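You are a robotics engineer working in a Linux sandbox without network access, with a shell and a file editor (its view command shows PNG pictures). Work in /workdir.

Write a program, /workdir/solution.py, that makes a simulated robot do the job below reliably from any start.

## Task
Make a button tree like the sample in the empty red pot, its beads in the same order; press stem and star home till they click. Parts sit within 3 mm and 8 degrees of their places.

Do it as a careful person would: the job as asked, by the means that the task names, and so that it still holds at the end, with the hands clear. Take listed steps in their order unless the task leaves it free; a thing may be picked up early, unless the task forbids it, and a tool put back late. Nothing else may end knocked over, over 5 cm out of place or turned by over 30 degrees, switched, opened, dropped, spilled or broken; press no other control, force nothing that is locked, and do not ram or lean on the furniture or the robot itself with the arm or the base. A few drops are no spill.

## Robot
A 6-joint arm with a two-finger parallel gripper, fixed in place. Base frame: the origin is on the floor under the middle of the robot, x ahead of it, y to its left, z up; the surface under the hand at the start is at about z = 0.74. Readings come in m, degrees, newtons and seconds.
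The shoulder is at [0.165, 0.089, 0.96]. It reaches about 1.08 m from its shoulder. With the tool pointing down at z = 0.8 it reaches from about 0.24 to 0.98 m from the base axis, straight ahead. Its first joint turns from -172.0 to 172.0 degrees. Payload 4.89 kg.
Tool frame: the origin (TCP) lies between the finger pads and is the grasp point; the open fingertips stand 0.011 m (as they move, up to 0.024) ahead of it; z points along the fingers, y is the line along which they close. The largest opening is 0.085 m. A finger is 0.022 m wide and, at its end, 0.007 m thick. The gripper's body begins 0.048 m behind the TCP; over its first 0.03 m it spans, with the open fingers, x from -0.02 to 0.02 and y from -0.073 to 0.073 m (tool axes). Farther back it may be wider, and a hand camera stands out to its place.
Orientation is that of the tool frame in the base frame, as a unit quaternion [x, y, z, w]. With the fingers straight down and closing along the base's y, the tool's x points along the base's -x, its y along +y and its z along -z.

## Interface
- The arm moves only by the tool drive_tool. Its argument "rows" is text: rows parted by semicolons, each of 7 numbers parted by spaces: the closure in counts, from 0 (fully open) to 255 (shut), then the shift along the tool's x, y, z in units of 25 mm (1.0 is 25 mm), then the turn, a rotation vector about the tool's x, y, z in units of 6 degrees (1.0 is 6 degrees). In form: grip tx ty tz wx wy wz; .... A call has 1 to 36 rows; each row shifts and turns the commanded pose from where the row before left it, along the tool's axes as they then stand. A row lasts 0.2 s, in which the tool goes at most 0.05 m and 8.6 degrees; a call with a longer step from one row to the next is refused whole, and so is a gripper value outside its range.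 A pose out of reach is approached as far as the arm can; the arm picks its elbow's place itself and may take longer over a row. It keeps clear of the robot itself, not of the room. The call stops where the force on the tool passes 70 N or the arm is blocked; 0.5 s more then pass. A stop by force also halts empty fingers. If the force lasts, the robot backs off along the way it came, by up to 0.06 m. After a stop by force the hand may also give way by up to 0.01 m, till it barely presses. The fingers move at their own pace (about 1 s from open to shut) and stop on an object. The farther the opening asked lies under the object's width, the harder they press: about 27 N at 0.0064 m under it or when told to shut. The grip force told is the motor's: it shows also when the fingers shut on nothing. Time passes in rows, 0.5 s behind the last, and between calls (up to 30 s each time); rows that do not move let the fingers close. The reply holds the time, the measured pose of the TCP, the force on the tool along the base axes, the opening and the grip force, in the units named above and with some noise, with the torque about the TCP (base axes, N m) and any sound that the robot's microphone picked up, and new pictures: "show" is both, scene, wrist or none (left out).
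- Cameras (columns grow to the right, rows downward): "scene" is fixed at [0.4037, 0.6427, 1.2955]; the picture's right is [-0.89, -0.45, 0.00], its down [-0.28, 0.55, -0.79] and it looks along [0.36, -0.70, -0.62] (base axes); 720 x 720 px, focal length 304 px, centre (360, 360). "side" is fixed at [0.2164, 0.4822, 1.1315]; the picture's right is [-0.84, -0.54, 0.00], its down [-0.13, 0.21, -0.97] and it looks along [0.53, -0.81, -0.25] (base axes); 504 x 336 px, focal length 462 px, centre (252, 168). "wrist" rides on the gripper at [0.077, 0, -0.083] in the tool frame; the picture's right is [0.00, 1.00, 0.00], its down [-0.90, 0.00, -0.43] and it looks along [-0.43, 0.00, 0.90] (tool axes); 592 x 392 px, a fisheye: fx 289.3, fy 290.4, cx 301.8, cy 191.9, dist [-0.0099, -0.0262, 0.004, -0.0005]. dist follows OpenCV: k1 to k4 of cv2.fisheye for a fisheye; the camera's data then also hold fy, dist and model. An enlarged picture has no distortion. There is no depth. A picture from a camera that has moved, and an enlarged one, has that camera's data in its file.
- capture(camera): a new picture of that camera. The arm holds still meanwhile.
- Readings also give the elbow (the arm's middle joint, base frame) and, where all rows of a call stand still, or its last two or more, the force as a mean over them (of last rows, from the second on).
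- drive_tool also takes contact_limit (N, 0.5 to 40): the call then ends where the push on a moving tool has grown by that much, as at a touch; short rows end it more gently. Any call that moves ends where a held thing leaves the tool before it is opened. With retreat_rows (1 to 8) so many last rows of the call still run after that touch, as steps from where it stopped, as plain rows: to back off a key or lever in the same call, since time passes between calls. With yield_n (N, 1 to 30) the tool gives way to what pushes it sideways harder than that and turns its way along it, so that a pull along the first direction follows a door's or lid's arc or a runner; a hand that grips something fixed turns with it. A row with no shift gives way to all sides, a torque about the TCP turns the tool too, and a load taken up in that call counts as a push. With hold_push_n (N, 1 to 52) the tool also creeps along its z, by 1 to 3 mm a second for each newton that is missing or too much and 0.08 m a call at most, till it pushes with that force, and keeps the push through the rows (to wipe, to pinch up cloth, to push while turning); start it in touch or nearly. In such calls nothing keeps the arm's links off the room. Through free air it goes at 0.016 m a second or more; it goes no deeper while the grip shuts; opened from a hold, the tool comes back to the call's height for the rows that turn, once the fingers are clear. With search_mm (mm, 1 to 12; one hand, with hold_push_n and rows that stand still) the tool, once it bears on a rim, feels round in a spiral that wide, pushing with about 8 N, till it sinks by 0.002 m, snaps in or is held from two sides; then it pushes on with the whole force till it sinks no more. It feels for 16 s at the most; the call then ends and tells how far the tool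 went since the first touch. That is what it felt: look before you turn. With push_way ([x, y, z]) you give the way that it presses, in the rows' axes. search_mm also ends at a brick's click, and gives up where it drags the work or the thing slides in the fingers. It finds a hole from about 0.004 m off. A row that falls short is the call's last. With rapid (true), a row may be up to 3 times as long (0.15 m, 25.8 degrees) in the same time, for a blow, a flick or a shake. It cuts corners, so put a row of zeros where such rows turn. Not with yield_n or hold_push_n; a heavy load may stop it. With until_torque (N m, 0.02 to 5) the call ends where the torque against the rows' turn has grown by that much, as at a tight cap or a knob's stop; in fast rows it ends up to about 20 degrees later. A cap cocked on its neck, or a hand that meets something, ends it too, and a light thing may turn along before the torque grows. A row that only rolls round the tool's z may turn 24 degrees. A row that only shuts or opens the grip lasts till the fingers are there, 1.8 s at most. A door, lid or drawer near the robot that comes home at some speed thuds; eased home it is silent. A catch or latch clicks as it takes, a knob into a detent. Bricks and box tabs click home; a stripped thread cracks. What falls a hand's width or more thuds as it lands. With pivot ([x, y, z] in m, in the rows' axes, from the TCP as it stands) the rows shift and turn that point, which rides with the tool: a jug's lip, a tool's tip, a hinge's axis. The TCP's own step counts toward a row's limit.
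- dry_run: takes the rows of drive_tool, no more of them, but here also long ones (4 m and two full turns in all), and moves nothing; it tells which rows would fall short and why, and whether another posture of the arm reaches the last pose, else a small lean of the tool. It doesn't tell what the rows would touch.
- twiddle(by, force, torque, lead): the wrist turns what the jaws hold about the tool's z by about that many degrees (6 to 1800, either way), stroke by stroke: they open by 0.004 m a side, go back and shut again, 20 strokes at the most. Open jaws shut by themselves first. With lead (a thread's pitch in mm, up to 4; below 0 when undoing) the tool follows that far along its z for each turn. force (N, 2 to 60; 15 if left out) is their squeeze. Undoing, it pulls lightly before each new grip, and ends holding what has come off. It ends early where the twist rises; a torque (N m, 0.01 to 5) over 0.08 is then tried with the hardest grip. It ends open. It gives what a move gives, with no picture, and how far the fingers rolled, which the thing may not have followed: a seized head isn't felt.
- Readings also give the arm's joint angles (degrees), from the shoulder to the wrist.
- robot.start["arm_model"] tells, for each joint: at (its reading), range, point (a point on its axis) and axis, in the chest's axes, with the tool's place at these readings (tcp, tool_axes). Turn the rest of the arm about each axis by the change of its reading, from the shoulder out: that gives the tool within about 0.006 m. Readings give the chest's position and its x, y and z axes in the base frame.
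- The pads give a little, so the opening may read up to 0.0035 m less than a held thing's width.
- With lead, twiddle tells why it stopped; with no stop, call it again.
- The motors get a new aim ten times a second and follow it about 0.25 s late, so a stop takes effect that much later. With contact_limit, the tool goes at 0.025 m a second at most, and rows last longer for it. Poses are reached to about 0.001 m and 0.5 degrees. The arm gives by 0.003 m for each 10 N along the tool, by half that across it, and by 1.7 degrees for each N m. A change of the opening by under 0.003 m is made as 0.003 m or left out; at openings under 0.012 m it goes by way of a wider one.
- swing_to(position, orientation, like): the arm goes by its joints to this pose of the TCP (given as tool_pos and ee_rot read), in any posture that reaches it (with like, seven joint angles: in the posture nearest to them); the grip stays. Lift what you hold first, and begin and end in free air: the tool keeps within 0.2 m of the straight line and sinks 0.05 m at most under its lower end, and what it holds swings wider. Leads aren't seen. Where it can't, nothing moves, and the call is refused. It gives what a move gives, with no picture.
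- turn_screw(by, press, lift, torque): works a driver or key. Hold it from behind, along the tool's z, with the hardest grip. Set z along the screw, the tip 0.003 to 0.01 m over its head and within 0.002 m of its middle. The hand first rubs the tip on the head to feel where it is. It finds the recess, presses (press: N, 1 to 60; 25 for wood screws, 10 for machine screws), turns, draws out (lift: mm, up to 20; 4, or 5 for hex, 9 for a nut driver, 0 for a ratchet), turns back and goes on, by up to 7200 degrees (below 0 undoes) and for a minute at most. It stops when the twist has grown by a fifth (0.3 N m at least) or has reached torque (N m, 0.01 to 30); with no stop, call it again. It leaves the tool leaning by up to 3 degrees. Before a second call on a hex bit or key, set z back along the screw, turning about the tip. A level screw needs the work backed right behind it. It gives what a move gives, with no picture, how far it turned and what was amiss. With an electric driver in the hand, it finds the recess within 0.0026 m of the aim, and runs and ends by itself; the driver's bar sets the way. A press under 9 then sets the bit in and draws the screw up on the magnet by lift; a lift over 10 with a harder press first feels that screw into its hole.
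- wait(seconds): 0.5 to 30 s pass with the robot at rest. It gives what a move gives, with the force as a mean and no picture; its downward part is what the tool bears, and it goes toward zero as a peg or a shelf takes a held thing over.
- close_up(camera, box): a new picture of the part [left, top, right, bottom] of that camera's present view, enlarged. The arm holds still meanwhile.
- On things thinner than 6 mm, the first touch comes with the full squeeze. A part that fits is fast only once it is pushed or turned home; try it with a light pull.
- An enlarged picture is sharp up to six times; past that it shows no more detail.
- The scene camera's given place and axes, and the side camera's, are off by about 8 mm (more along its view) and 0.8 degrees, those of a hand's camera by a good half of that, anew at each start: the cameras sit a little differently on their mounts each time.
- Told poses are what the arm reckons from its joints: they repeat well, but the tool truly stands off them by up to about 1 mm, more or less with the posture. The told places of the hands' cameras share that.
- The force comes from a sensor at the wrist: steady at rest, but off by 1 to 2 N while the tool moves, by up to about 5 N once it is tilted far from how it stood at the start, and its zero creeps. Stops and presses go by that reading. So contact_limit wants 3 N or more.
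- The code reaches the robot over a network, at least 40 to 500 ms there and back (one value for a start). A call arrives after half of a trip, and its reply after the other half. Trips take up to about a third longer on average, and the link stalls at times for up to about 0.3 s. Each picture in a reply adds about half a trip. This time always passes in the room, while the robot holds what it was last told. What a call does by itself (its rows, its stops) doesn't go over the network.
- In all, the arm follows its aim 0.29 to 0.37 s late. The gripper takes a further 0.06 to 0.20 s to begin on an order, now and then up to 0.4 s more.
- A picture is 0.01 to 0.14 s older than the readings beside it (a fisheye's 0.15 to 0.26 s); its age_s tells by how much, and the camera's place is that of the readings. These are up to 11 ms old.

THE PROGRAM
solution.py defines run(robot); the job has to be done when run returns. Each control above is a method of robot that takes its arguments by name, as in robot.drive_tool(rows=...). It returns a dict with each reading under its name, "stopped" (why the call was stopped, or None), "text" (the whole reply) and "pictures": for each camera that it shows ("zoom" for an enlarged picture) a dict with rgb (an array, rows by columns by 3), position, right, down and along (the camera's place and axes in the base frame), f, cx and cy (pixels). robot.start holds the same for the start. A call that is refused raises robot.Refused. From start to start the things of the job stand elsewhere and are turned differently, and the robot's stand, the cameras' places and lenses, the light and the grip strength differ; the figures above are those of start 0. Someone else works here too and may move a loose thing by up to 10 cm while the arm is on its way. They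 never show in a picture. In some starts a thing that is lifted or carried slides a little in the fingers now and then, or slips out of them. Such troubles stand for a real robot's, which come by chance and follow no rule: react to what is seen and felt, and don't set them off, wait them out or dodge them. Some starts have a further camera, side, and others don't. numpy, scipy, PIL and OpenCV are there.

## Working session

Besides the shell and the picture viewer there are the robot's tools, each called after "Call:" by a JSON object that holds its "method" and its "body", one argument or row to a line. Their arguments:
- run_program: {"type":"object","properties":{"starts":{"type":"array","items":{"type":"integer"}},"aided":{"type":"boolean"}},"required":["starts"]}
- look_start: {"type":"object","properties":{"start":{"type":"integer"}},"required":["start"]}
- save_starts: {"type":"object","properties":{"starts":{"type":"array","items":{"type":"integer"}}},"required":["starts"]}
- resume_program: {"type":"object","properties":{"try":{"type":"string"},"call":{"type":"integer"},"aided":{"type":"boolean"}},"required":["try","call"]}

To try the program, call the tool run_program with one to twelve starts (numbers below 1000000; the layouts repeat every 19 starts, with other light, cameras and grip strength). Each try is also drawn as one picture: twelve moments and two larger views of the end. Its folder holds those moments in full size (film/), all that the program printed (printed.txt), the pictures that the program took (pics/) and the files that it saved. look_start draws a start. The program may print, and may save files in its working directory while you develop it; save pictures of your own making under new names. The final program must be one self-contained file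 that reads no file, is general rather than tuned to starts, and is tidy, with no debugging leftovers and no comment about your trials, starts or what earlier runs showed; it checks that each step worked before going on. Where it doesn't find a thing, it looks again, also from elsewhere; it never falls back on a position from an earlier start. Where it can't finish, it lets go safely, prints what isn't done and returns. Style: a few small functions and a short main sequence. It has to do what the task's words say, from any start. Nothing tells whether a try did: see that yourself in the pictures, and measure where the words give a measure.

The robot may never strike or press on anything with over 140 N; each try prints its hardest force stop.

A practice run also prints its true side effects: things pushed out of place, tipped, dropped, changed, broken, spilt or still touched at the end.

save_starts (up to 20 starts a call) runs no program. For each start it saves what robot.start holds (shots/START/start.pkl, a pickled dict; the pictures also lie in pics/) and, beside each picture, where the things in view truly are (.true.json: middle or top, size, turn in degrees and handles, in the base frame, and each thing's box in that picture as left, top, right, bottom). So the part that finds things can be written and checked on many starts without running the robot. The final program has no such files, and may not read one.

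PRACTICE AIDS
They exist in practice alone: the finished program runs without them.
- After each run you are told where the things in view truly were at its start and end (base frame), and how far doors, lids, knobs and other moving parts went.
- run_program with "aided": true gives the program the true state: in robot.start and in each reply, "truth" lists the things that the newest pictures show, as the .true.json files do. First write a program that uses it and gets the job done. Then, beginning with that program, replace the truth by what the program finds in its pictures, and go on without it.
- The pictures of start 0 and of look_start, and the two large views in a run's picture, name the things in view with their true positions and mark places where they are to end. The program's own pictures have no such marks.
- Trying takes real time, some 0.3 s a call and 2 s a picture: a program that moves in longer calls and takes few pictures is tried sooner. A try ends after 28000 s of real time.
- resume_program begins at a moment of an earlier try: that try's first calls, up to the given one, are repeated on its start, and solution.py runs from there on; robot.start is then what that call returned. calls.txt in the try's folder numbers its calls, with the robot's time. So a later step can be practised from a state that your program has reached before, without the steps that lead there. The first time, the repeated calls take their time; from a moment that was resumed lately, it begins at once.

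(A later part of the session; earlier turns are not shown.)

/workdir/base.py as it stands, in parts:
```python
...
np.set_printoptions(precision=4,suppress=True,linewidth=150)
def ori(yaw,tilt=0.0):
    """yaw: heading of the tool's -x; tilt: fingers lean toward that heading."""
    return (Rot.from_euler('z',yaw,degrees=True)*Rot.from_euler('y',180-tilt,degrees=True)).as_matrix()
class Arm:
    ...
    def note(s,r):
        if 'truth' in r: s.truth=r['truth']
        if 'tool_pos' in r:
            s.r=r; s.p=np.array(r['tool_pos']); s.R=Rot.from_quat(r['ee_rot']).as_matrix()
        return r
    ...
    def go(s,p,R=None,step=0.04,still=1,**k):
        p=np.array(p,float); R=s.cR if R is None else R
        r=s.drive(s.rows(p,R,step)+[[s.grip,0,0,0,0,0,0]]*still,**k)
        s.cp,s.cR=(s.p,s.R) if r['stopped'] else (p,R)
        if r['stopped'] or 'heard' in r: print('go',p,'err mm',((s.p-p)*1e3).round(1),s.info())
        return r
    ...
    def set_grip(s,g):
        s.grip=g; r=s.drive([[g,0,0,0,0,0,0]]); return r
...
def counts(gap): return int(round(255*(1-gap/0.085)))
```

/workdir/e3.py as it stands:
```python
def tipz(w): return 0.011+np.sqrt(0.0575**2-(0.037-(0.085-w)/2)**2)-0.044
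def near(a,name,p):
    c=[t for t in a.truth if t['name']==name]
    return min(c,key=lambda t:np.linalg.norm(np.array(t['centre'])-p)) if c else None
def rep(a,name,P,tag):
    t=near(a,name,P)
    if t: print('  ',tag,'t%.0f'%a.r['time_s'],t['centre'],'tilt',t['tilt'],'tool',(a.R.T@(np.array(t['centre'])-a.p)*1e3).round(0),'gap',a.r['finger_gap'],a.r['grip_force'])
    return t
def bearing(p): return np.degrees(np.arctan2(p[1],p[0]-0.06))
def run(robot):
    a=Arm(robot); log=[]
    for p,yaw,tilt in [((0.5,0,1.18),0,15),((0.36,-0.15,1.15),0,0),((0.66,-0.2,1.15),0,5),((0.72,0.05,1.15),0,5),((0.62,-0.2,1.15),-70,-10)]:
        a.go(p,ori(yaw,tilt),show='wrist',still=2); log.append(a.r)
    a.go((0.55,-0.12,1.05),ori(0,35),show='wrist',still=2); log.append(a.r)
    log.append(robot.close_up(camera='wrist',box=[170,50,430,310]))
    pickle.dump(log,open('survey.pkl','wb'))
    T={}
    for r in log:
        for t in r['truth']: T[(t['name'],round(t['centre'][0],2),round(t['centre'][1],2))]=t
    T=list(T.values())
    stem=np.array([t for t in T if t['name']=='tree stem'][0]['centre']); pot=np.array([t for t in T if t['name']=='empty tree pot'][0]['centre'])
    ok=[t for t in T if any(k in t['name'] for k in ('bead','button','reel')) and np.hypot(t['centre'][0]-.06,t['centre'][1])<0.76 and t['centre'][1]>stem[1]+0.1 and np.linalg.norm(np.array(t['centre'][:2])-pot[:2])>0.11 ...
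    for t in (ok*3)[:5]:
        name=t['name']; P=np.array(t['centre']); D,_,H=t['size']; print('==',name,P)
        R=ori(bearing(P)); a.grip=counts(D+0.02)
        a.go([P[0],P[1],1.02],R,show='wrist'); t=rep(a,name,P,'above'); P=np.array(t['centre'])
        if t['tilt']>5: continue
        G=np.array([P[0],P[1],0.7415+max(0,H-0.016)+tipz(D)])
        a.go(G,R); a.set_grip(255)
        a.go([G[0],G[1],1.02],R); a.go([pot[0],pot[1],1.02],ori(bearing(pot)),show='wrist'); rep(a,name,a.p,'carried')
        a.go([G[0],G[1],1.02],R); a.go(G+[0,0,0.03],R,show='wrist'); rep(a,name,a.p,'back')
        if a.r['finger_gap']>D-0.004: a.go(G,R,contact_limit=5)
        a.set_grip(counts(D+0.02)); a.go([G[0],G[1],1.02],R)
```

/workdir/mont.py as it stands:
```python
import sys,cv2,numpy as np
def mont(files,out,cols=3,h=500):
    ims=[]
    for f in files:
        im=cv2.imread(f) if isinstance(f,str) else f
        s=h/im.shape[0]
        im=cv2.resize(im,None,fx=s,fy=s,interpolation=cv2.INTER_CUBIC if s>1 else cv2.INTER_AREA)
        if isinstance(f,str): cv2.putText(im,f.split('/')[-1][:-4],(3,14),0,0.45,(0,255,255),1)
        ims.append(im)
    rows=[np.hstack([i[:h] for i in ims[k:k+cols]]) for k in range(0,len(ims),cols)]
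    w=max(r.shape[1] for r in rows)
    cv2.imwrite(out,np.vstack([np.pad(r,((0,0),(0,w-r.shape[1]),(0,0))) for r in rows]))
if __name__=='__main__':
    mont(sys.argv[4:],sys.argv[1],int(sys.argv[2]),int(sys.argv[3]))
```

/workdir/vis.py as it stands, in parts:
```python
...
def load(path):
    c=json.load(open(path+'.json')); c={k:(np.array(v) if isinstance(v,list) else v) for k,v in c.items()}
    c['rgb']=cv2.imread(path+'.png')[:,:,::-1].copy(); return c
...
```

Call:
{"method": "run_program", "body": {
  "starts": [19,20,21,22,24,25],
  "aided": true
}}

```text
start 19: the program ran to its end; ended at 19 s after 7 calls; force stops 0; side effects: none; picture: runs/006_start19/film.png
truly, at the start (base frame, m): empty tree pot middle [0.458, -0.27, 0.763], turned -95.0 degrees; trunk reel middle [0.918, -0.099, 0.753], turned 71.0 degrees; largest tree button middle [0.811, -0.508, 0.745], turned -101.0 degrees; barrel bead middle [0.763, -0.288, 0.748], turned -88.0 degrees; large tree button middle [0.565, -0.267, 0.745], turned 176.0 degrees; barrel bead middle [0.855, -0.1, 0.748], turned 87.0 degrees; medium tree button middle [0.799, -0.412, 0.745], turned -127.0 degrees; barrel bead middle [0.8, -0.225, 0.748], turned 86.0 degrees; small tree button middle [0.593, -0.438, 0.744], turned -26.0 degrees; barrel bead middle [0.678, -0.302, 0.748], turned 147.0 degrees; smallest tree button middle [0.871, -0.379, 0.744], turned -79.0 degrees; barrel bead middle [0.908, -0.168, 0.748], turned 126.0 degrees; tree stem middle [0.721, -0.377, 0.839], turned -54.0 degrees; tree star middle [0.678, -0.408, 0.786], turned -54.0 degrees; stem holder middle [0.699, -0.392, 0.757], turned -54.0 degrees; large turntable middle [0.66, 0.018, 0.757], turned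 -65.0 degrees
truly, at the end (base frame, m): empty tree pot middle [0.458, -0.27, 0.763], turned -95.0 degrees; trunk reel middle [0.918, -0.099, 0.753], turned 71.0 degrees; largest tree button middle [0.811, -0.508, 0.745], turned -101.0 degrees; barrel bead middle [0.763, -0.288, 0.748], turned -88.0 degrees; large tree button middle [0.565, -0.267, 0.745], turned 176.0 degrees; barrel bead middle [0.855, -0.1, 0.748], turned 87.0 degrees; medium tree button middle [0.799, -0.412, 0.745], turned -127.0 degrees; barrel bead middle [0.8, -0.225, 0.748], turned 86.0 degrees; small tree button middle [0.593, -0.438, 0.744], turned -26.0 degrees; barrel bead middle [0.678, -0.302, 0.748], turned 147.0 degrees; smallest tree button middle [0.871, -0.379, 0.744], turned -79.0 degrees; barrel bead middle [0.908, -0.168, 0.748], turned 126.0 degrees; tree stem middle [0.721, -0.377, 0.839], turned -54.0 degrees; tree star middle [0.678, -0.408, 0.786], turned -54.0 degrees; large turntable middle [0.66, 0.018, 0.757], turned -65.0 degrees; long spacer middle [0.6, 0.147, 0.762], turned -90.0 degrees

start 20: the program ran to its end; ended at 119 s after 57 calls; force stops 0; side effects: none; picture: runs/006_start20/film.png
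truly, at the start (base frame, m): empty tree pot middle [0.732, -0.165, 0.763], turned -7.0 degrees; trunk reel middle [0.588, -0.263, 0.753], turned -18.0 degrees; largest tree button middle [0.46, -0.406, 0.745], turned 73.0 degrees; barrel bead middle [0.87, -0.046, 0.748], turned -58.0 degrees; large tree button middle [0.555, -0.363, 0.745], turned -177.0 degrees; barrel bead middle [0.479, -0.022, 0.748], turned 52.0 degrees; medium tree button middle [0.92, -0.442, 0.745], turned 102.0 degrees; barrel bead middle [0.792, -0.257, 0.748], turned -67.0 degrees; small tree button middle [0.506, -0.115, 0.744], turned -180.0 degrees; barrel bead middle [0.918, -0.145, 0.748], turned -51.0 degrees; smallest tree button middle [0.593, -0.199, 0.744], turned 113.0 degrees; barrel bead middle [0.723, -0.275, 0.748], turned -85.0 degrees; tree stem middle [0.824, -0.365, 0.839], turned -119.0 degrees; tree star middle [0.779, -0.34, 0.786], turned -119.0 degrees; long spacer middle [0.6, 0.247, 0.762], turned -90.0 degrees; large turntable middle [0.66, 0.118, 0.757], turned -65.0 degrees
truly, at the end (base frame, m): empty tree pot middle [0.732, -0.165, 0.763], turned -7.0 degrees; trunk reel middle [0.588, -0.262, 0.753], turned -18.0 degrees; largest tree button middle [0.46, -0.406, 0.745], turned 73.0 degrees; barrel bead middle [0.87, -0.046, 0.748], turned -58.0 degrees; large tree button middle [0.555, -0.363, 0.745], turned -177.0 degrees; barrel bead middle [0.479, -0.021, 0.748], turned 53.0 degrees; medium tree button middle [0.92, -0.442, 0.745], turned 102.0 degrees; barrel bead middle [0.792, -0.257, 0.748], turned -67.0 degrees; small tree button middle [0.506, -0.115, 0.744], turned -179.0 degrees; barrel bead middle [0.918, -0.145, 0.748], turned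 -51.0 degrees; smallest tree button middle [0.593, -0.199, 0.744], turned 113.0 degrees; barrel bead middle [0.723, -0.275, 0.748], turned -85.0 degrees; tree stem middle [0.824, -0.365, 0.839], turned -119.0 degrees; tree star middle [0.779, -0.34, 0.786], turned -119.0 degrees; stem holder middle [0.802, -0.352, 0.757], turned -119.0 degrees
== trunk reel [ 0.588 -0.263  0.753]
   above t19 [0.588, -0.263, 0.753] tilt 0 tool [ -2.  -2. 267.] gap 0.0503 0.1
   carried t27 [0.732, -0.163, 0.998] tilt 0 tool [-0.  0. 23.] gap 0.03 29.8
   back t31 [0.588, -0.262, 0.783] tilt 0 tool [ 0. -0. 23.] gap 0.03 29.6
== barrel bead [ 0.479 -0.022  0.748]
   above t40 [0.479, -0.022, 0.748] tilt 0 tool [ -1.  -1. 273.] gap 0.0396 0.0
   carried t48 [0.732, -0.165, 1.002] tilt 0 tool [ 0. -0. 19.] gap 0.0192 29.6
   back t53 [0.479, -0.021, 0.778] tilt 0 tool [-0.  0. 18.] gap 0.0192 30.3
go [ 0.479  -0.022   0.7659] err mm [-0.2  0.7  0.5] t55.5 F[0.4, 0.2, 0.4] T[-0.04, 0.06, 0.01] gap 0.0192 gf 29.7 {'stopped': "stopped in row 2: the force on the tool changed by as much as was asked; the commanded pose now lies on the row's line, as far along as the tool got", 'stopped in row 2': "the force on the tool changed by as much as was asked; the commanded pose now lies on the row's line, as far along as the tool got"}
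== small tree button [ 0.506 -0.115  0.744]
   above t61 [0.506, -0.115, 0.744] tilt 0 tool [ -0.  -0. 276.] gap 0.0559 0.0
   carried t69 [0.734, -0.165, 0.999] tilt 0 tool [-1.  0. 20.] gap 0.0355 29.9
   back t74 [0.507, -0.115, 0.774] tilt 0 tool [-1.  0. 20.] gap 0.0355 29.5
== smallest tree button [ 0.593 -0.199  0.744]
   above t81 [0.593, -0.199, 0.744] tilt 0 tool [  1.  -1. 276.] gap 0.0496 0.1
   carried t89 [0.733, -0.165, 0.999] tilt 0 tool [-0. -0. 20.] gap 0.0289 30.0
   back t93 [0.594, -0.199, 0.775] tilt 0 tool [-0. -0. 20.] gap 0.0289 29.8
== trunk reel [ 0.588 -0.263  0.753]
   above t100 [0.588, -0.262, 0.753] tilt 0 tool [  1.   0. 266.] gap 0.0496 0.0
   carried t108 [0.732, -0.164, 0.998] tilt 0 tool [ 1. -0. 22.] gap 0.03 29.1
   back t112 [0.588, -0.261, 0.784] tilt 0 tool [ 0.  0. 21.] gap 0.03 30.4

start 21: the program ran to its end; ended at 125 s after 57 calls; force stops 0; side effects: none; picture: runs/006_start21/film.png
truly, at the start (base frame, m): empty tree pot middle [0.825, -0.311, 0.763], turned 112.0 degrees; trunk reel middle [0.713, -0.087, 0.753], turned -24.0 degrees; largest tree button middle [0.888, -0.047, 0.745], turned 69.0 degrees; barrel bead middle [0.88, -0.188, 0.748], turned -22.0 degrees; large tree button middle [0.497, -0.404, 0.745], turned -73.0 degrees; barrel bead middle [0.661, -0.345, 0.748], turned -23.0 degrees; medium tree button middle [0.576, -0.24, 0.745], turned 103.0 degrees; barrel bead middle [0.839, -0.201, 0.748], turned -143.0 degrees; small tree button middle [0.702, -0.192, 0.744], turned 15.0 degrees; barrel bead middle [0.482, -0.198, 0.748], turned -34.0 degrees; smallest tree button middle [0.652, -0.532, 0.744], turned -26.0 degrees; barrel bead middle [0.782, -0.162, 0.748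], turned 46.0 degrees; tree stem middle [0.809, -0.459, 0.839], turned -104.0 degrees; tree star middle [0.758, -0.447, 0.786], turned -104.0 degrees
truly, at the end (base frame, m): empty tree pot middle [0.825, -0.311, 0.763], turned 112.0 degrees; trunk reel middle [0.712, -0.086, 0.753], turned -24.0 degrees; largest tree button middle [0.888, -0.047, 0.745], turned 69.0 degrees; barrel bead middle [0.88, -0.188, 0.748], turned -22.0 degrees; large tree button middle [0.497, -0.404, 0.745], turned -73.0 degrees; barrel bead middle [0.662, -0.344, 0.748], turned -23.0 degrees; medium tree button middle [0.576, -0.24, 0.745], turned 103.0 degrees; barrel bead middle [0.839, -0.201, 0.748], turned -143.0 degrees; small tree button middle [0.703, -0.192, 0.744], turned 16.0 degrees; barrel bead middle [0.483, -0.198, 0.748], turned -33.0 degrees; smallest tree button middle [0.652, -0.532, 0.744], turned -26.0 degrees; barrel bead middle [0.782, -0.162, 0.748], turned 46.0 degrees; tree stem middle [0.809, -0.459, 0.839], turned -104.0 degrees; tree star middle [0.758, -0.447, 0.786], turned -104.0 degrees; large turntable middle [0.66, 0.068, 0.757], turned -65.0 degrees
gap 0.0295 29.9
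   back t34 [0.713, -0.086, 0.782] tilt 0 tool [ 1.  1. 23.] gap 0.0295 29.7
== barrel bead [ 0.661 -0.345  0.748]
   above t42 [0.661, -0.345, 0.748] tilt 0 tool [ -1.  -1. 273.] gap 0.0396 0.1
   carried t50 [0.824, -0.309, 1.002] tilt 0 tool [ 1.  1. 19.] gap 0.0192 29.7
   back t54 [0.662, -0.344, 0.778] tilt 0 tool [ 0.  1. 19.] gap 0.0192 30.5
go [ 0.661  -0.345   0.7659] err mm [0.6 0.6 0.7] t56.8 F[0.4, 0.1, 0.1] T[-0.04, 0.06, 0.0] gap 0.0192 gf 29.5 {'stopped': "stopped in row 2: the force on the tool changed by as much as was asked; the commanded pose now lies on the row's line, as far along as the tool got", 'stopped in row 2': "the force on the tool changed by as much as was asked; the commanded pose now lies on the row's line, as far along as the tool got"}
== medium tree button [ 0.576 -0.24   0.745]
   above t62 [0.576, -0.24, 0.745] tilt 0 tool [  0.  -2. 275.] gap 0.0629 0.1
   carried t72 [0.825, -0.31, 1.0] tilt 0 tool [ 0.  1. 20.] gap 0.0425 29.3
   back t76 [0.576, -0.24, 0.774] tilt 0 tool [ 0. -0. 20.] gap 0.0425 29.3
go [ 0.576  -0.24    0.7637] err mm [ 0.6 -0.3  0.4] t78.8 F[0.3, 0.3, -0.3] T[-0.04, 0.03, 0.02] gap 0.0425 gf 29.6 {'stopped': "stopped in row 2: the force on the tool changed by as much as was asked; the commanded pose now lies on the row's line, as far along as the tool got", 'stopped in row 2': "the force on the tool changed by as much as was asked; the commanded pose now lies on the row's line, as far along as the tool got"}
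== small tree button [ 0.702 -0.192  0.744]
   above t84 [0.702, -0.192, 0.744] tilt 0 tool [ -1.  -1. 276.] gap 0.0564 0.0
   carried t93 [0.825, -0.312, 1.0] tilt 0 tool [-0.  0. 21.] gap 0.036 29.5
   back t97 [0.702, -0.192, 0.774] tilt 0 tool [ 0.  0. 21.] gap 0.036 29.5
== barrel bead [ 0.482 -0.198  0.748]
   above t105 [0.482, -0.198, 0.748] tilt 0 tool [ -0.  -0. 272.] gap 0.0389 0.1
   carried t114 [0.825, -0.311, 1.002] tilt 0 tool [-0.  1. 18.] gap 0.0192 30.0
   back t119 [0.483, -0.198, 0.777] tilt 0 tool [-0.  0. 18.] gap 0.0192 30.3
go [ 0.482  -0.198   0.7659] err mm [ 0.4 -0.1  0.3] t121.5 F[0.4, 0.4, 0.5] T[-0.06, 0.05, 0.01] gap 0.0192 gf 30.1 {'stopped': "stopped in row 2: the force on the tool changed by as much as was asked; the commanded pose now lies on the row's line, as far along as the tool got", 'stopped in row 2': "the force on the tool changed by as much as was asked; the commanded pose now lies on the row's line, as far along as the tool got"}

start 22: the program ran to its end; ended at 134 s after 56 calls; force stops 0; side effects: none; picture: runs/006_start22/film.png
truly, at the start (base frame, m): empty tree pot middle [0.439, -0.058, 0.763], turned 116.0 degrees; trunk reel middle [0.862, -0.042, 0.753], turned -17.0 degrees; largest tree button middle [0.81, -0.352, 0.745], turned -46.0 degrees; barrel bead middle [0.739, -0.247, 0.748], turned 100.0 degrees; large tree button middle [0.681, -0.135, 0.745], turned -29.0 degrees; barrel bead middle [0.524, -0.415, 0.748], turned 72.0 degrees; medium tree button middle [0.865, -0.117, 0.745], turned -30.0 degrees; barrel bead middle [0.635, -0.203, 0.748], turned -125.0 degrees; small tree button middle [0.561, -0.366, 0.744], turned 77.0 degrees; barrel bead middle [0.533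, -0.105, 0.748], turned 50.0 degrees; smallest tree button middle [0.69, -0.447, 0.744], turned 35.0 degrees; barrel bead middle [0.611, -0.073, 0.748], turned 64.0 degrees; tree stem middle [0.687, -0.324, 0.839], turned -64.0 degrees; tree star middle [0.64, -0.347, 0.786], turned -64.0 degrees
truly, at the end (base frame, m): empty tree pot middle [0.439, -0.058, 0.763], turned 116.0 degrees; trunk reel middle [0.862, -0.042, 0.753], turned -17.0 degrees; largest tree button middle [0.81, -0.352, 0.745], turned -46.0 degrees; barrel bead middle [0.739, -0.247, 0.748], turned 100.0 degrees; large tree button middle [0.682, -0.135, 0.745], turned -29.0 degrees; barrel bead middle [0.524, -0.415, 0.748], turned 72.0 degrees; medium tree button middle [0.865, -0.117, 0.745], turned -30.0 degrees; barrel bead middle [0.573, -0.163, 0.748], turned -115.0 degrees; small tree button middle [0.561, -0.366, 0.744], turned 77.0 degrees; barrel bead middle [0.533, -0.105, 0.748], turned 50.0 degrees; smallest tree button middle [0.69, -0.447, 0.744], turned 35.0 degrees; barrel bead middle [0.611, -0.072, 0.748], turned 64.0 degrees; tree stem middle [0.687, -0.324, 0.839], turned -64.0 degrees; tree star middle [0.64, -0.347, 0.786], turned -64.0 degrees; stem holder middle [0.664, -0.336, 0.757], turned -64.0 degrees; large turntable middle [0.61, 0.118, 0.757], turned -65.0 degrees
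== large tree button [ 0.681 -0.135  0.745]
   above t22 [0.681, -0.135, 0.745] tilt 0 tool [ -1.   1. 276.] gap 0.0704 0.2
   carried t33 [0.439, -0.058, 1.001] tilt 0 tool [-0. -0. 19.] gap 0.05 37.1
   back t38 [0.682, -0.135, 0.774] tilt 0 tool [-0. -0. 19.] gap 0.05 36.9
== barrel bead [ 0.635 -0.203  0.748]
   above t46 [0.635, -0.203, 0.748] tilt 0 tool [  1.  -1. 273.] gap 0.0393 0.1
   carried t56 [0.533, -0.105, 0.748] tilt 0 tool [-100.  -33.  273.] gap 0.0 27.0
   back t61 [0.573, -0.163, 0.748] tilt 0 tool [72. 17. 49.] gap 0.0 27.4
== barrel bead [ 0.611 -0.073  0.748]
   above t68 [0.611, -0.073, 0.748] tilt 0 tool [  0.  -1. 273.] gap 0.0388 0.1
   carried t77 [0.439, -0.058, 1.002] tilt 0 tool [-0.  0. 18.] gap 0.0192 38.1
   back t81 [0.611, -0.073, 0.778] tilt 0 tool [ 0. -0. 19.] gap 0.0192 37.7
== large tree button [ 0.681 -0.135  0.745]
   above t90 [0.682, -0.135, 0.745] tilt 0 tool [ -2.  -0. 276.] gap 0.0707 0.1
   carried t100 [0.439, -0.059, 1.001] tilt 0 tool [-1. -0. 19.] gap 0.05 36.7
   back t105 [0.682, -0.134, 0.775] tilt 0 tool [-0.  1. 18.] gap 0.05 36.3
== barrel bead [ 0.635 -0.203  0.748]
   above t114 [0.573, -0.163, 0.748] tilt 0 tool [ 73.  17. 273.] gap 0.0393 0.0
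   carried t123 [0.438, -0.058, 1.001] tilt 0 tool [ 0.  0. 19.] gap 0.0192 38.2
   back t128 [0.572, -0.162, 0.778] tilt 0 tool [ 1.  0. 19.] gap 0.0192 37.7

start 24: the program ran to its end; ended at 155 s after 57 calls; force stops 0; side effects: none; picture: runs/006_start24/film.png
truly, at the start (base frame, m): empty tree pot middle [0.804, -0.139, 0.763], turned -11.0 degrees; trunk reel middle [0.602, -0.156, 0.753], turned 129.0 degrees; largest tree button middle [0.46, -0.359, 0.745], turned 19.0 degrees; barrel bead middle [0.527, -0.102, 0.748], turned -7.0 degrees; large tree button middle [0.56, -0.322, 0.745], turned -170.0 degrees; barrel bead middle [0.647, -0.533, 0.748], turned -120.0 degrees; medium tree button middle [0.71, -0.27, 0.745], turned -125.0 degrees; barrel bead middle [0.796, -0.323, 0.748], turned -36.0 degrees; small tree button middle [0.369, -0.343, 0.744], turned -71.0 degrees; barrel bead middle [0.514, -0.198, 0.748], turned -52.0 degrees; smallest tree button middle [0.69, -0.483, 0.744], turned -92.0 degrees; barrel bead middle [0.63, -0.322, 0.748], turned -132.0 degrees; tree stem middle [0.816, -0.445, 0.839], turned -107.0 degrees; tree star middle [0.766, -0.429, 0.786], turned -107.0 degrees; large turntable middle [0.61, 0.018, 0.757], turned -65.0 degrees; small turntable middle [0.767, 0.031, 0.754], turned -130.0 degrees
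truly, at the end (base frame, m): empty tree pot middle [0.804, -0.139, 0.763], turned -11.0 degrees; trunk reel middle [0.602, -0.155, 0.753], turned 125.0 degrees; largest tree button middle [0.46, -0.359, 0.745], turned 19.0 degrees; barrel bead middle [0.526, -0.102, 0.748], turned -7.0 degrees; large tree button middle [0.56, -0.322, 0.745], turned -174.0 degrees; barrel bead middle [0.647, -0.533, 0.748], turned -120.0 degrees; medium tree button middle [0.711, -0.271, 0.745], turned -125.0 degrees; barrel bead middle [0.796, -0.323, 0.748], turned -36.0 degrees; small tree button middle [0.368, -0.343, 0.744], turned -67.0 degrees; barrel bead middle [0.514, -0.198, 0.748], turned -52.0 degrees; smallest tree button middle [0.69, -0.483, 0.744], turned -92.0 degrees; barrel bead middle [0.63, -0.322, 0.748], turned -132.0 degrees; tree stem middle [0.816, -0.445, 0.839], turned -107.0 degrees; tree star middle [0.766, -0.429, 0.786], turned -107.0 degrees
== trunk reel [ 0.602 -0.156  0.753]
   above t24 [0.602, -0.156, 0.753] tilt 0 tool [ -1.  -0. 267.] gap 0.0504 0.1
   carried t34 [0.804, -0.138, 0.999] tilt 1 tool [-0.  0. 22.] gap 0.0296 38.0
   back t40 [0.603, -0.155, 0.784] tilt 0 tool [-1.  0. 22.] gap 0.0296 38.2
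== barrel bead [ 0.527 -0.102  0.748]
   above t49 [0.527, -0.102, 0.748] tilt 0 tool [  0.  -0. 273.] gap 0.0396 0.0
   carried t60 [0.802, -0.138, 1.003] tilt 1 tool [ 2. -0. 18.] gap 0.0192 37.9
   back t65 [0.526, -0.102, 0.778] tilt 0 tool [ 1. -1. 18.] gap 0.0192 37.8
== large tree button [ 0.56  -0.322  0.745]
   above t75 [0.56, -0.322, 0.745] tilt 0 tool [ -1.  -1. 275.] gap 0.0709 0.0
   carried t87 [0.803, -0.139, 1.003] tilt 1 tool [ 1. -1. 18.] gap 0.0501 37.5
   back t93 [0.56, -0.322, 0.77] tilt 1 tool [ 0. -1. 23.] gap 0.0497 34.8
go [ 0.56   -0.322   0.7626] err mm [0.5 0.5 4.8] t95.4 F[1.7, 0.4, 0.0] T[-0.07, 0.2, -0.01] gap 0.0497 gf 35.7 {'stopped': "stopped in row 2: the force on the tool changed by as much as was asked; the commanded pose now lies on the row's line, as far along as the tool got", 'stopped in row 2': "the force on the tool changed by as much as was asked; the commanded pose now lies on the row's line, as far along as the tool got"}
== medium tree button [ 0.71  -0.27   0.745]
   above t102 [0.71, -0.27, 0.745] tilt 0 tool [  0.  -0. 275.] gap 0.0628 0.0
   carried t113 [0.804, -0.139, 1.001] tilt 0 tool [ 0. -0. 19.] gap 0.0428 36.8
   back t118 [0.71, -0.27, 0.774] tilt 0 tool [ 0. -0. 20.] gap 0.0428 37.1
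== small tree button [ 0.369 -0.343  0.744]
   above t129 [0.369, -0.343, 0.744] tilt 0 tool [ -0.   1. 276.] gap 0.0564 0.0
   carried t140 [0.804, -0.139, 1.005] tilt 1 tool [ 0. -0. 14.] gap 0.0356 37.4
   back t147 [0.368, -0.343, 0.78] tilt 1 tool [ 0. -0. 15.] gap 0.0356 37.2

start 25: the program ran to its end; ended at 130 s after 57 calls; force stops 0; side effects: none; picture: runs/006_start25/film.png
truly, at the start (base frame, m): empty tree pot middle [0.691, -0.168, 0.763], turned 13.0 degrees; trunk reel middle [0.501, -0.257, 0.753], turned -16.0 degrees; largest tree button middle [0.373, -0.396, 0.745], turned 164.0 degrees; barrel bead middle [0.814, -0.103, 0.748], turned -10.0 degrees; large tree button middle [0.771, -0.284, 0.745], turned 177.0 degrees; barrel bead middle [0.67, -0.056, 0.748], turned -147.0 degrees; medium tree button middle [0.847, -0.335, 0.745], turned -152.0 degrees; barrel bead middle [0.554, -0.079, 0.748], turned 149.0 degrees; small tree button middle [0.627, -0.294, 0.744], turned 65.0 degrees; barrel bead middle [0.524, -0.176, 0.748], turned 10.0 degrees; smallest tree button middle [0.444, -0.255, 0.744], turned 151.0 degrees; barrel bead middle [0.614, -0.348, 0.748], turned 68.0 degrees; tree stem middle [0.704, -0.449, 0.839], turned -111.0 degrees; tree star middle [0.656, -0.43, 0.786], turned -111.0 degrees; stem holder middle [0.68, -0.439, 0.757], turned -111.0 degrees
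truly, at the end (base frame, m): empty tree pot middle [0.691, -0.168, 0.763], turned 13.0 degrees; trunk reel middle [0.502, -0.257, 0.753], turned -16.0 degrees; largest tree button middle [0.373, -0.396, 0.745], turned 164.0 degrees; barrel bead middle [0.814, -0.103, 0.748], turned -10.0 degrees; large tree button middle [0.771, -0.284, 0.745], turned 177.0 degrees; barrel bead middle [0.67, -0.055, 0.748], turned -147.0 degrees; medium tree button middle [0.847, -0.335, 0.745], turned -152.0 degrees; barrel bead middle [0.554, -0.078, 0.748], turned 150.0 degrees; small tree button middle [0.627, -0.294, 0.744], turned 65.0 degrees; barrel bead middle [0.524, -0.176, 0.748], turned 10.0 degrees; smallest tree button middle [0.444, -0.255, 0.744], turned 151.0 degrees; barrel bead middle [0.614, -0.348, 0.748], turned 68.0 degrees; tree stem middle [0.704, -0.449, 0.839], turned -111.0 degrees; tree star middle [0.656, -0.43, 0.786], turned -111.0 degrees; large turntable middle [0.61, 0.068, 0.757], turned -65.0 degrees; stem holder middle [0.68, -0.439, 0.757], turned -111.0 degrees
== trunk reel [ 0.501 -0.257  0.753]
   above t22 [0.501, -0.257, 0.753] tilt 0 tool [ -1.  -1. 267.] gap 0.0505 0.2
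   carried t31 [0.692, -0.167, 0.998] tilt 0 tool [-0.  0. 23.] gap 0.03 43.8
   back t36 [0.502, -0.257, 0.783] tilt 0 tool [-1. -0. 23.] gap 0.03 44.1
== barrel bead [ 0.67  -0.056  0.748]
   above t45 [0.67, -0.056, 0.748] tilt 0 tool [  1.  -1. 273.] gap 0.0392 0.1
   carried t53 [0.69, -0.167, 1.002] tilt 0 tool [ 1.  0. 19.] gap 0.0189 44.4
   back t57 [0.669, -0.055, 0.777] tilt 0 tool [ 2.  0. 20.] gap 0.0189 43.8
== barrel bead [ 0.554 -0.079  0.748]
   above t66 [0.554, -0.079, 0.748] tilt 0 tool [  0.  -0. 272.] gap 0.0389 0.1
   carried t75 [0.69, -0.168, 1.002] tilt 0 tool [ 1. -1. 18.] gap 0.0189 44.0
   back t79 [0.554, -0.078, 0.778] tilt 0 tool [ 0.  0. 18.] gap 0.0189 43.5
go [ 0.554  -0.079   0.7659] err mm [0.2 0.7 0.6] t81.7 F[0.2, -0.2, 1.1] T[0.02, 0.09, 0.03] gap 0.0189 gf 43.6 {'stopped': "stopped in row 2: the force on the tool changed by as much as was asked; the commanded pose now lies on the row's line, as far along as the tool got", 'stopped in row 2': "the force on the tool changed by as much as was asked; the commanded pose now lies on the row's line, as far along as the tool got"}
== small tree button [ 0.627 -0.294  0.744]
   above t88 [0.627, -0.294, 0.744] tilt 0 tool [ -1.   0. 276.] gap 0.0559 0.0
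   carried t98 [0.692, -0.168, 1.0] tilt 0 tool [-1. -0. 19.] gap 0.0359 42.4
   back t102 [0.627, -0.294, 0.774] tilt 0 tool [-0.  0. 20.] gap 0.0359 42.2
== barrel bead [ 0.524 -0.176  0.748]
   above t110 [0.524, -0.176, 0.748] tilt 0 tool [  0.   1. 272.] gap 0.0389 0.1
   carried t119 [0.692, -0.168, 1.002] tilt 0 tool [-1.  1. 17.] gap 0.0192 44.5
   back t124 [0.524, -0.177, 0.778] tilt 0 tool [-1. -0. 17.] gap 0.0192 44.3
```

```bash
cd /workdir; python3 - <<'E'
s=open('base.py').read()
s=s.replace("def ori(","_log=[]\ndef print(*a):\n    with open('log.txt','a') as f: f.write(' '.join(str(x) for x in a)+'\\n')\ndef ori(",1)
open('base.py','w').write(s)
s=open('e3.py').read()
i=s.index("    for t in (ok*3)")
open('e3s.py','w').write(s[:i])
s=s[:s.index("    for p,yaw,tilt in")]+"    a.go((0.5,-0.1,1.18),ori(0,15),show='both'); log=[a.r]\n"+s[s.index("    T={}"):i]+'''    for t in (ok*6)[:18]:
        name=t['name']; P=np.array(t['centre']); D,_,H=t['size']; print('==',name,P)
        R=ori(bearing(P)); a.grip=counts(D+0.02)
        a.go([P[0],P[1],0.88],R,show='wrist'); t=near(a,name,P); P=np.array(t['centre'])
        if t['tilt']>5: print('tilted',t); continue
        G=np.array([P[0],P[1],0.7415+max(0,H-0.016)+tipz(D)])
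        a.go(G,R); a.set_grip(255)
        for q,tag in [([G[0],G[1],1.0],'up'),([0.6,-0.15,1.0],'over'),(G+[0,0,0.05],'back')]:
            r=a.go(q,R,show='wrist'); rep(a,name,a.p+[0,0,-0.02],tag)
            if a.r['finger_gap']<D-0.004 or r['stopped']:
                print(r['text']); robot.wait(seconds=3); a.note(robot.capture(camera='wrist')); print([(t['centre'],t['tilt']) for t in a.truth if t['name']==name]); break
        else: a.go(G,R,step=0.004,contact_limit=4)
        a.set_grip(counts(D+0.02)); a.go([a.p[0],a.p[1],0.88],R)
'''
open('e4.py','w').write(s)
E
cat base.py e4.py > solution.py
```

```text
(no output)
```

Call:
{"method": "run_program", "body": {
  "starts": [24],
  "aided": true
}}

```text
start 24: the program ran to its end; ended at 408 s after 161 calls; force stops 0; side effects: none; picture: runs/007_start24/film.png
truly, at the start (base frame, m): empty tree pot middle [0.804, -0.139, 0.763], turned -11.0 degrees; trunk reel middle [0.602, -0.156, 0.753], turned 129.0 degrees; largest tree button middle [0.46, -0.359, 0.745], turned 19.0 degrees; barrel bead middle [0.527, -0.102, 0.748], turned -7.0 degrees; large tree button middle [0.56, -0.322, 0.745], turned -170.0 degrees; barrel bead middle [0.647, -0.533, 0.748], turned -120.0 degrees; medium tree button middle [0.71, -0.27, 0.745], turned -125.0 degrees; barrel bead middle [0.796, -0.323, 0.748], turned -36.0 degrees; small tree button middle [0.369, -0.343, 0.744], turned -71.0 degrees; barrel bead middle [0.514, -0.198, 0.748], turned -52.0 degrees; smallest tree button middle [0.69, -0.483, 0.744], turned -92.0 degrees; barrel bead middle [0.63, -0.322, 0.748], turned -132.0 degrees; tree stem middle [0.816, -0.445, 0.839], turned -107.0 degrees; tree star middle [0.766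, -0.429, 0.786], turned -107.0 degrees; large turntable middle [0.61, 0.018, 0.757], turned -65.0 degrees; small turntable middle [0.767, 0.031, 0.754], turned -130.0 degrees
truly, at the end (base frame, m): empty tree pot middle [0.804, -0.139, 0.763], turned -11.0 degrees; trunk reel middle [0.602, -0.156, 0.753], turned 124.0 degrees; largest tree button middle [0.46, -0.359, 0.745], turned 19.0 degrees; barrel bead middle [0.475, -0.089, 0.748], turned -16.0 degrees; large tree button middle [0.561, -0.322, 0.745], turned -171.0 degrees; barrel bead middle [0.647, -0.533, 0.748], turned -120.0 degrees; medium tree button middle [0.71, -0.27, 0.745], turned -123.0 degrees; barrel bead middle [0.796, -0.323, 0.748], turned -36.0 degrees; small tree button middle [0.37, -0.343, 0.744], turned -68.0 degrees; barrel bead middle [0.515, -0.198, 0.748], turned -25.0 degrees; smallest tree button middle [0.69, -0.483, 0.744], turned -92.0 degrees; barrel bead middle [0.63, -0.322, 0.748], turned -131.0 degrees; tree stem middle [0.816, -0.445, 0.839], turned -107.0 degrees; tree star middle [0.766, -0.429, 0.786], turned -107.0 degrees; stem holder middle [0.791, -0.437, 0.757], turned -107.0 degrees; sample button tree middle [0.964, -0.28, 0.859], turned -96.0 degrees
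```

```bash
cd /workdir; d=$(ls -d runs/* | tail -1); cut -c1-200 $d/log.txt | sed 's/ T\[[^]]*\]//' | grep -v "changed by as"
```

```text
== trunk reel [ 0.602 -0.156  0.753]
   up t13 [0.602, -0.156, 0.978] tilt 0 tool [-0. -0. 22.] gap 0.0296 37.5
   over t14 [0.599, -0.15, 0.978] tilt 0 tool [ 1.  0. 22.] gap 0.0296 37.8
   back t17 [0.602, -0.156, 0.803] tilt 0 tool [-0. -0. 22.] gap 0.0296 37.5
== barrel bead [ 0.527 -0.102  0.748]
   up t34 [0.526, -0.102, 0.983] tilt 0 tool [ 0. -0. 18.] gap 0.0192 37.8
   over t36 [0.6, -0.15, 0.982] tilt 0 tool [ 0.  0. 18.] gap 0.0192 37.3
   back t39 [0.526, -0.102, 0.798] tilt 0 tool [ 0. -0. 19.] gap 0.0192 38.2
== large tree button [ 0.56  -0.322  0.745]
   up t57 [0.559, -0.322, 0.982] tilt 0 tool [ 0. -1. 19.] gap 0.0501 36.9
   over t60 [0.6, -0.149, 0.982] tilt 0 tool [ 0.  0. 19.] gap 0.0501 37.2
   back t63 [0.56, -0.322, 0.794] tilt 0 tool [-0.  0. 19.] gap 0.0501 37.2
== medium tree button [ 0.71  -0.27   0.745]
   up t81 [0.71, -0.27, 0.981] tilt 0 tool [-0. -0. 20.] gap 0.0428 36.6
   over t84 [0.6, -0.151, 0.981] tilt 0 tool [-0. -0. 20.] gap 0.0428 37.4
   back t87 [0.71, -0.27, 0.795] tilt 0 tool [-0.  0. 20.] gap 0.0428 37.1
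== small tree button [ 0.369 -0.343  0.744]
   up t105 [0.369, -0.343, 0.98] tilt 0 tool [ 0.  0. 22.] gap 0.0356 38.2
   over t108 [0.6, -0.15, 0.98] tilt 0 tool [ 0. -0. 22.] gap 0.0356 37.7
   back t111 [0.369, -0.343, 0.794] tilt 0 tool [ 1. -0. 22.] gap 0.0356 37.7
== barrel bead [ 0.514 -0.198  0.748]
   up t129 [0.513, -0.198, 0.982] tilt 0 tool [ 2. -0. 20.] gap 0.0192 38.2
   over t131 [0.599, -0.15, 0.981] tilt 0 tool [ 2. -0. 21.] gap 0.0192 37.4
   back t134 [0.513, -0.199, 0.798] tilt 0 tool [ 1. -0. 21.] gap 0.0192 37.8
== barrel bead [ 0.63  -0.322  0.748]
   up t151 [0.629, -0.322, 0.982] tilt 0 tool [ 2. -0. 21.] gap 0.0189 37.5
   over t154 [0.599, -0.151, 0.982] tilt 0 tool [ 1. -1. 21.] gap 0.0189 37.8
   back t157 [0.63, -0.323, 0.798] tilt 0 tool [ 1. -0. 20.] gap 0.0189 37.9
== trunk reel [ 0.602 -0.156  0.753]
   up t174 [0.601, -0.157, 0.978] tilt 0 tool [ 2. -0. 26.] gap 0.0296 37.8
   over t176 [0.6, -0.151, 0.978] tilt 0 tool [ 1.  0. 26.] gap 0.0296 37.7
   back t179 [0.601, -0.157, 0.803] tilt 0 tool [ 1. -1. 26.] gap 0.0296 38.1
== barrel bead [ 0.527 -0.102  0.748]
   up t195 [0.526, -0.103, 0.982] tilt 0 tool [ 2. -0. 22.] gap 0.0192 37.8
   over t198 [0.599, -0.151, 0.982] tilt 0 tool [ 2. -0. 22.] gap 0.0192 38.2
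   back t200 [0.526, -0.103, 0.798] tilt 0 tool [ 1. -0. 22.] gap 0.0192 37.8
== large tree button [ 0.56  -0.322  0.745]
go [ 0.56  -0.322  1.   ] err mm [   1.2   -1.  -142.4] t217.9 F[1.0, 0.2, -0.7] gap 0.0000 gf 30.0 {'stopped': 'stopped in row 3: the held thing left the tool; the commanded pose
   up t218 [0.56, -0.322, 0.745] tilt 0 tool [  2.   0. 113.] gap 0.0 30.0
time_s: 217.9
tool_pos: [0.5612, -0.323, 0.8576]
ee_rot: [0.282, 0.959, 0.0, 0.002]
wrist_force: [1.0, 0.2, -0.7]
wrist_torque: [-0.02, 0.13, 0.02]
finger_gap: 0.0
grip_force: 30.0
joint angles: [-45.8, 24.5, 0.0, 104.7, 129.4, 90.0, -13.0]
elbow: [0.1879, -0.121, 1.3469]
joints allow a turn about the tool's z of: [180.0, -160.0]
chest position: [-0.0001, 0.0001, 0.96]
chest axes: [[1.0, 0.0, 0.0], [0.0, 1.0, 0.0], [0.0, 0.0, 1.0]]
stopped in row 3: the held thing left the tool; the commanded pose is now the measured one
[([0.56, -0.322, 0.745], 0)]
== medium tree button [ 0.71  -0.27   0.745]
   up t236 [0.71, -0.271, 0.981] tilt 0 tool [-0. -0. 19.] gap 0.0428 37.2
   over t239 [0.6, -0.15, 0.981] tilt 0 tool [-0. -0. 18.] gap 0.0428 37.7
   back t242 [0.709, -0.271, 0.795] tilt 0 tool [ 0. -1. 18.] gap 0.0428 37.2
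== small tree button [ 0.369 -0.343  0.744]
   up t261 [0.37, -0.343, 0.979] tilt 0 tool [-1.  0. 21.] gap 0.0356 36.3
   over t264 [0.601, -0.15, 0.979] tilt 0 tool [-2.  0. 21.] gap 0.0356 37.0
   back t268 [0.37, -0.343, 0.793] tilt 0 tool [-2.  0. 22.] gap 0.0356 36.4
== barrel bead [ 0.514 -0.198  0.748]
   up t285 [0.514, -0.198, 0.982] tilt 0 tool [-2. -1. 19.] gap 0.0189 37.8
   over t287 [0.601, -0.149, 0.982] tilt 0 tool [-1.  0. 19.] gap 0.0189 38.0
   back t290 [0.514, -0.197, 0.798] tilt 0 tool [-2. -0. 19.] gap 0.0189 37.9
== barrel bead [ 0.63  -0.322  0.748]
   up t307 [0.63, -0.321, 0.982] tilt 0 tool [ 0.  0. 20.] gap 0.0189 38.0
   over t310 [0.6, -0.149, 0.981] tilt 0 tool [ 0.  0. 20.] gap 0.0189 37.6
   back t313 [0.63, -0.322, 0.798] tilt 0 tool [-0. -0. 19.] gap 0.0189 37.7
== trunk reel [ 0.602 -0.156  0.753]
   up t330 [0.602, -0.156, 0.978] tilt 0 tool [-1. -0. 24.] gap 0.0296 38.1
   over t332 [0.601, -0.149, 0.978] tilt 0 tool [-1. -0. 24.] gap 0.0296 38.0
   back t335 [0.602, -0.156, 0.803] tilt 0 tool [-1. -0. 24.] gap 0.0296 38.5
== barrel bead [ 0.527 -0.102  0.748]
   up t352 [0.475, -0.089, 0.748] tilt 0 tool [ 54.   1. 255.] gap 0.0 30.2
time_s: 351.7
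tool_pos: [0.5267, -0.1015, 1.0029]
ee_rot: [0.11, 0.994, 0.0, 0.001]
wrist_force: [0.2, 0.1, -1.3]
wrist_torque: [-0.01, -0.01, -0.01]
finger_gap: 0.0
grip_force: 30.2
joint angles: [-28.6, -1.1, 0.0, 112.0, 111.0, 89.9, -16.0]
elbow: [0.0561, 0.01, 1.3849]
joints allow a turn about the tool's z of: [190.0, -150.0]
chest position: [-0.0001, 0.0001, 0.96]
chest axes: [[1.0, 0.0, 0.0], [0.0, 1.0, 0.0], [0.0, 0.0, 1.0]]
[([0.475, -0.089, 0.748], 0), ([0.647, -0.533, 0.748], 0), ([0.796, -0.323, 0.748], 0), ([0.515, -0.198, 0.748], 0), ([0.63, -0.322, 0.748], 0)]
== large tree button [ 0.56  -0.322  0.745]
   up t371 [0.56, -0.321, 0.982] tilt 0 tool [-0. -1. 21.] gap 0.0501 36.8
   over t374 [0.601, -0.149, 0.982] tilt 0 tool [-1. -0. 21.] gap 0.0501 37.0
   back t376 [0.56, -0.321, 0.794] tilt 0 tool [-0. -0. 21.] gap 0.0501 36.3
== medium tree button [ 0.71  -0.27   0.745]
   up t394 [0.71, -0.27, 0.981] tilt 0 tool [ 0. -0. 22.] gap 0.0428 37.2
   over t397 [0.6, -0.149, 0.98] tilt 0 tool [-0. -0. 23.] gap 0.0428 37.6
   back t400 [0.709, -0.27, 0.794] tilt 0 tool [ 0. -1. 23.] gap 0.0428 37.6
```

```bash
cd /workdir; python3 - <<'E'
import pickle,cv2,numpy as np
from mont import mont
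ims=[]
log=pickle.load(open('runs/006_start21/survey.pkl','rb'))
for r in log[:6]: ims.append(r['pictures']['wrist']['rgb'][:,:,::-1].copy())
mont(ims,'v/a.png',3,392)
ims=[pickle.load(open(f'runs/006_start{s}/survey.pkl','rb'))[-1]['pictures']['zoom']['rgb'][:,:,::-1].copy() for s in (19,20,21,22,24,25)]
mont(ims,'v/b.png',6,320)
E
```

```text
(no output)
```

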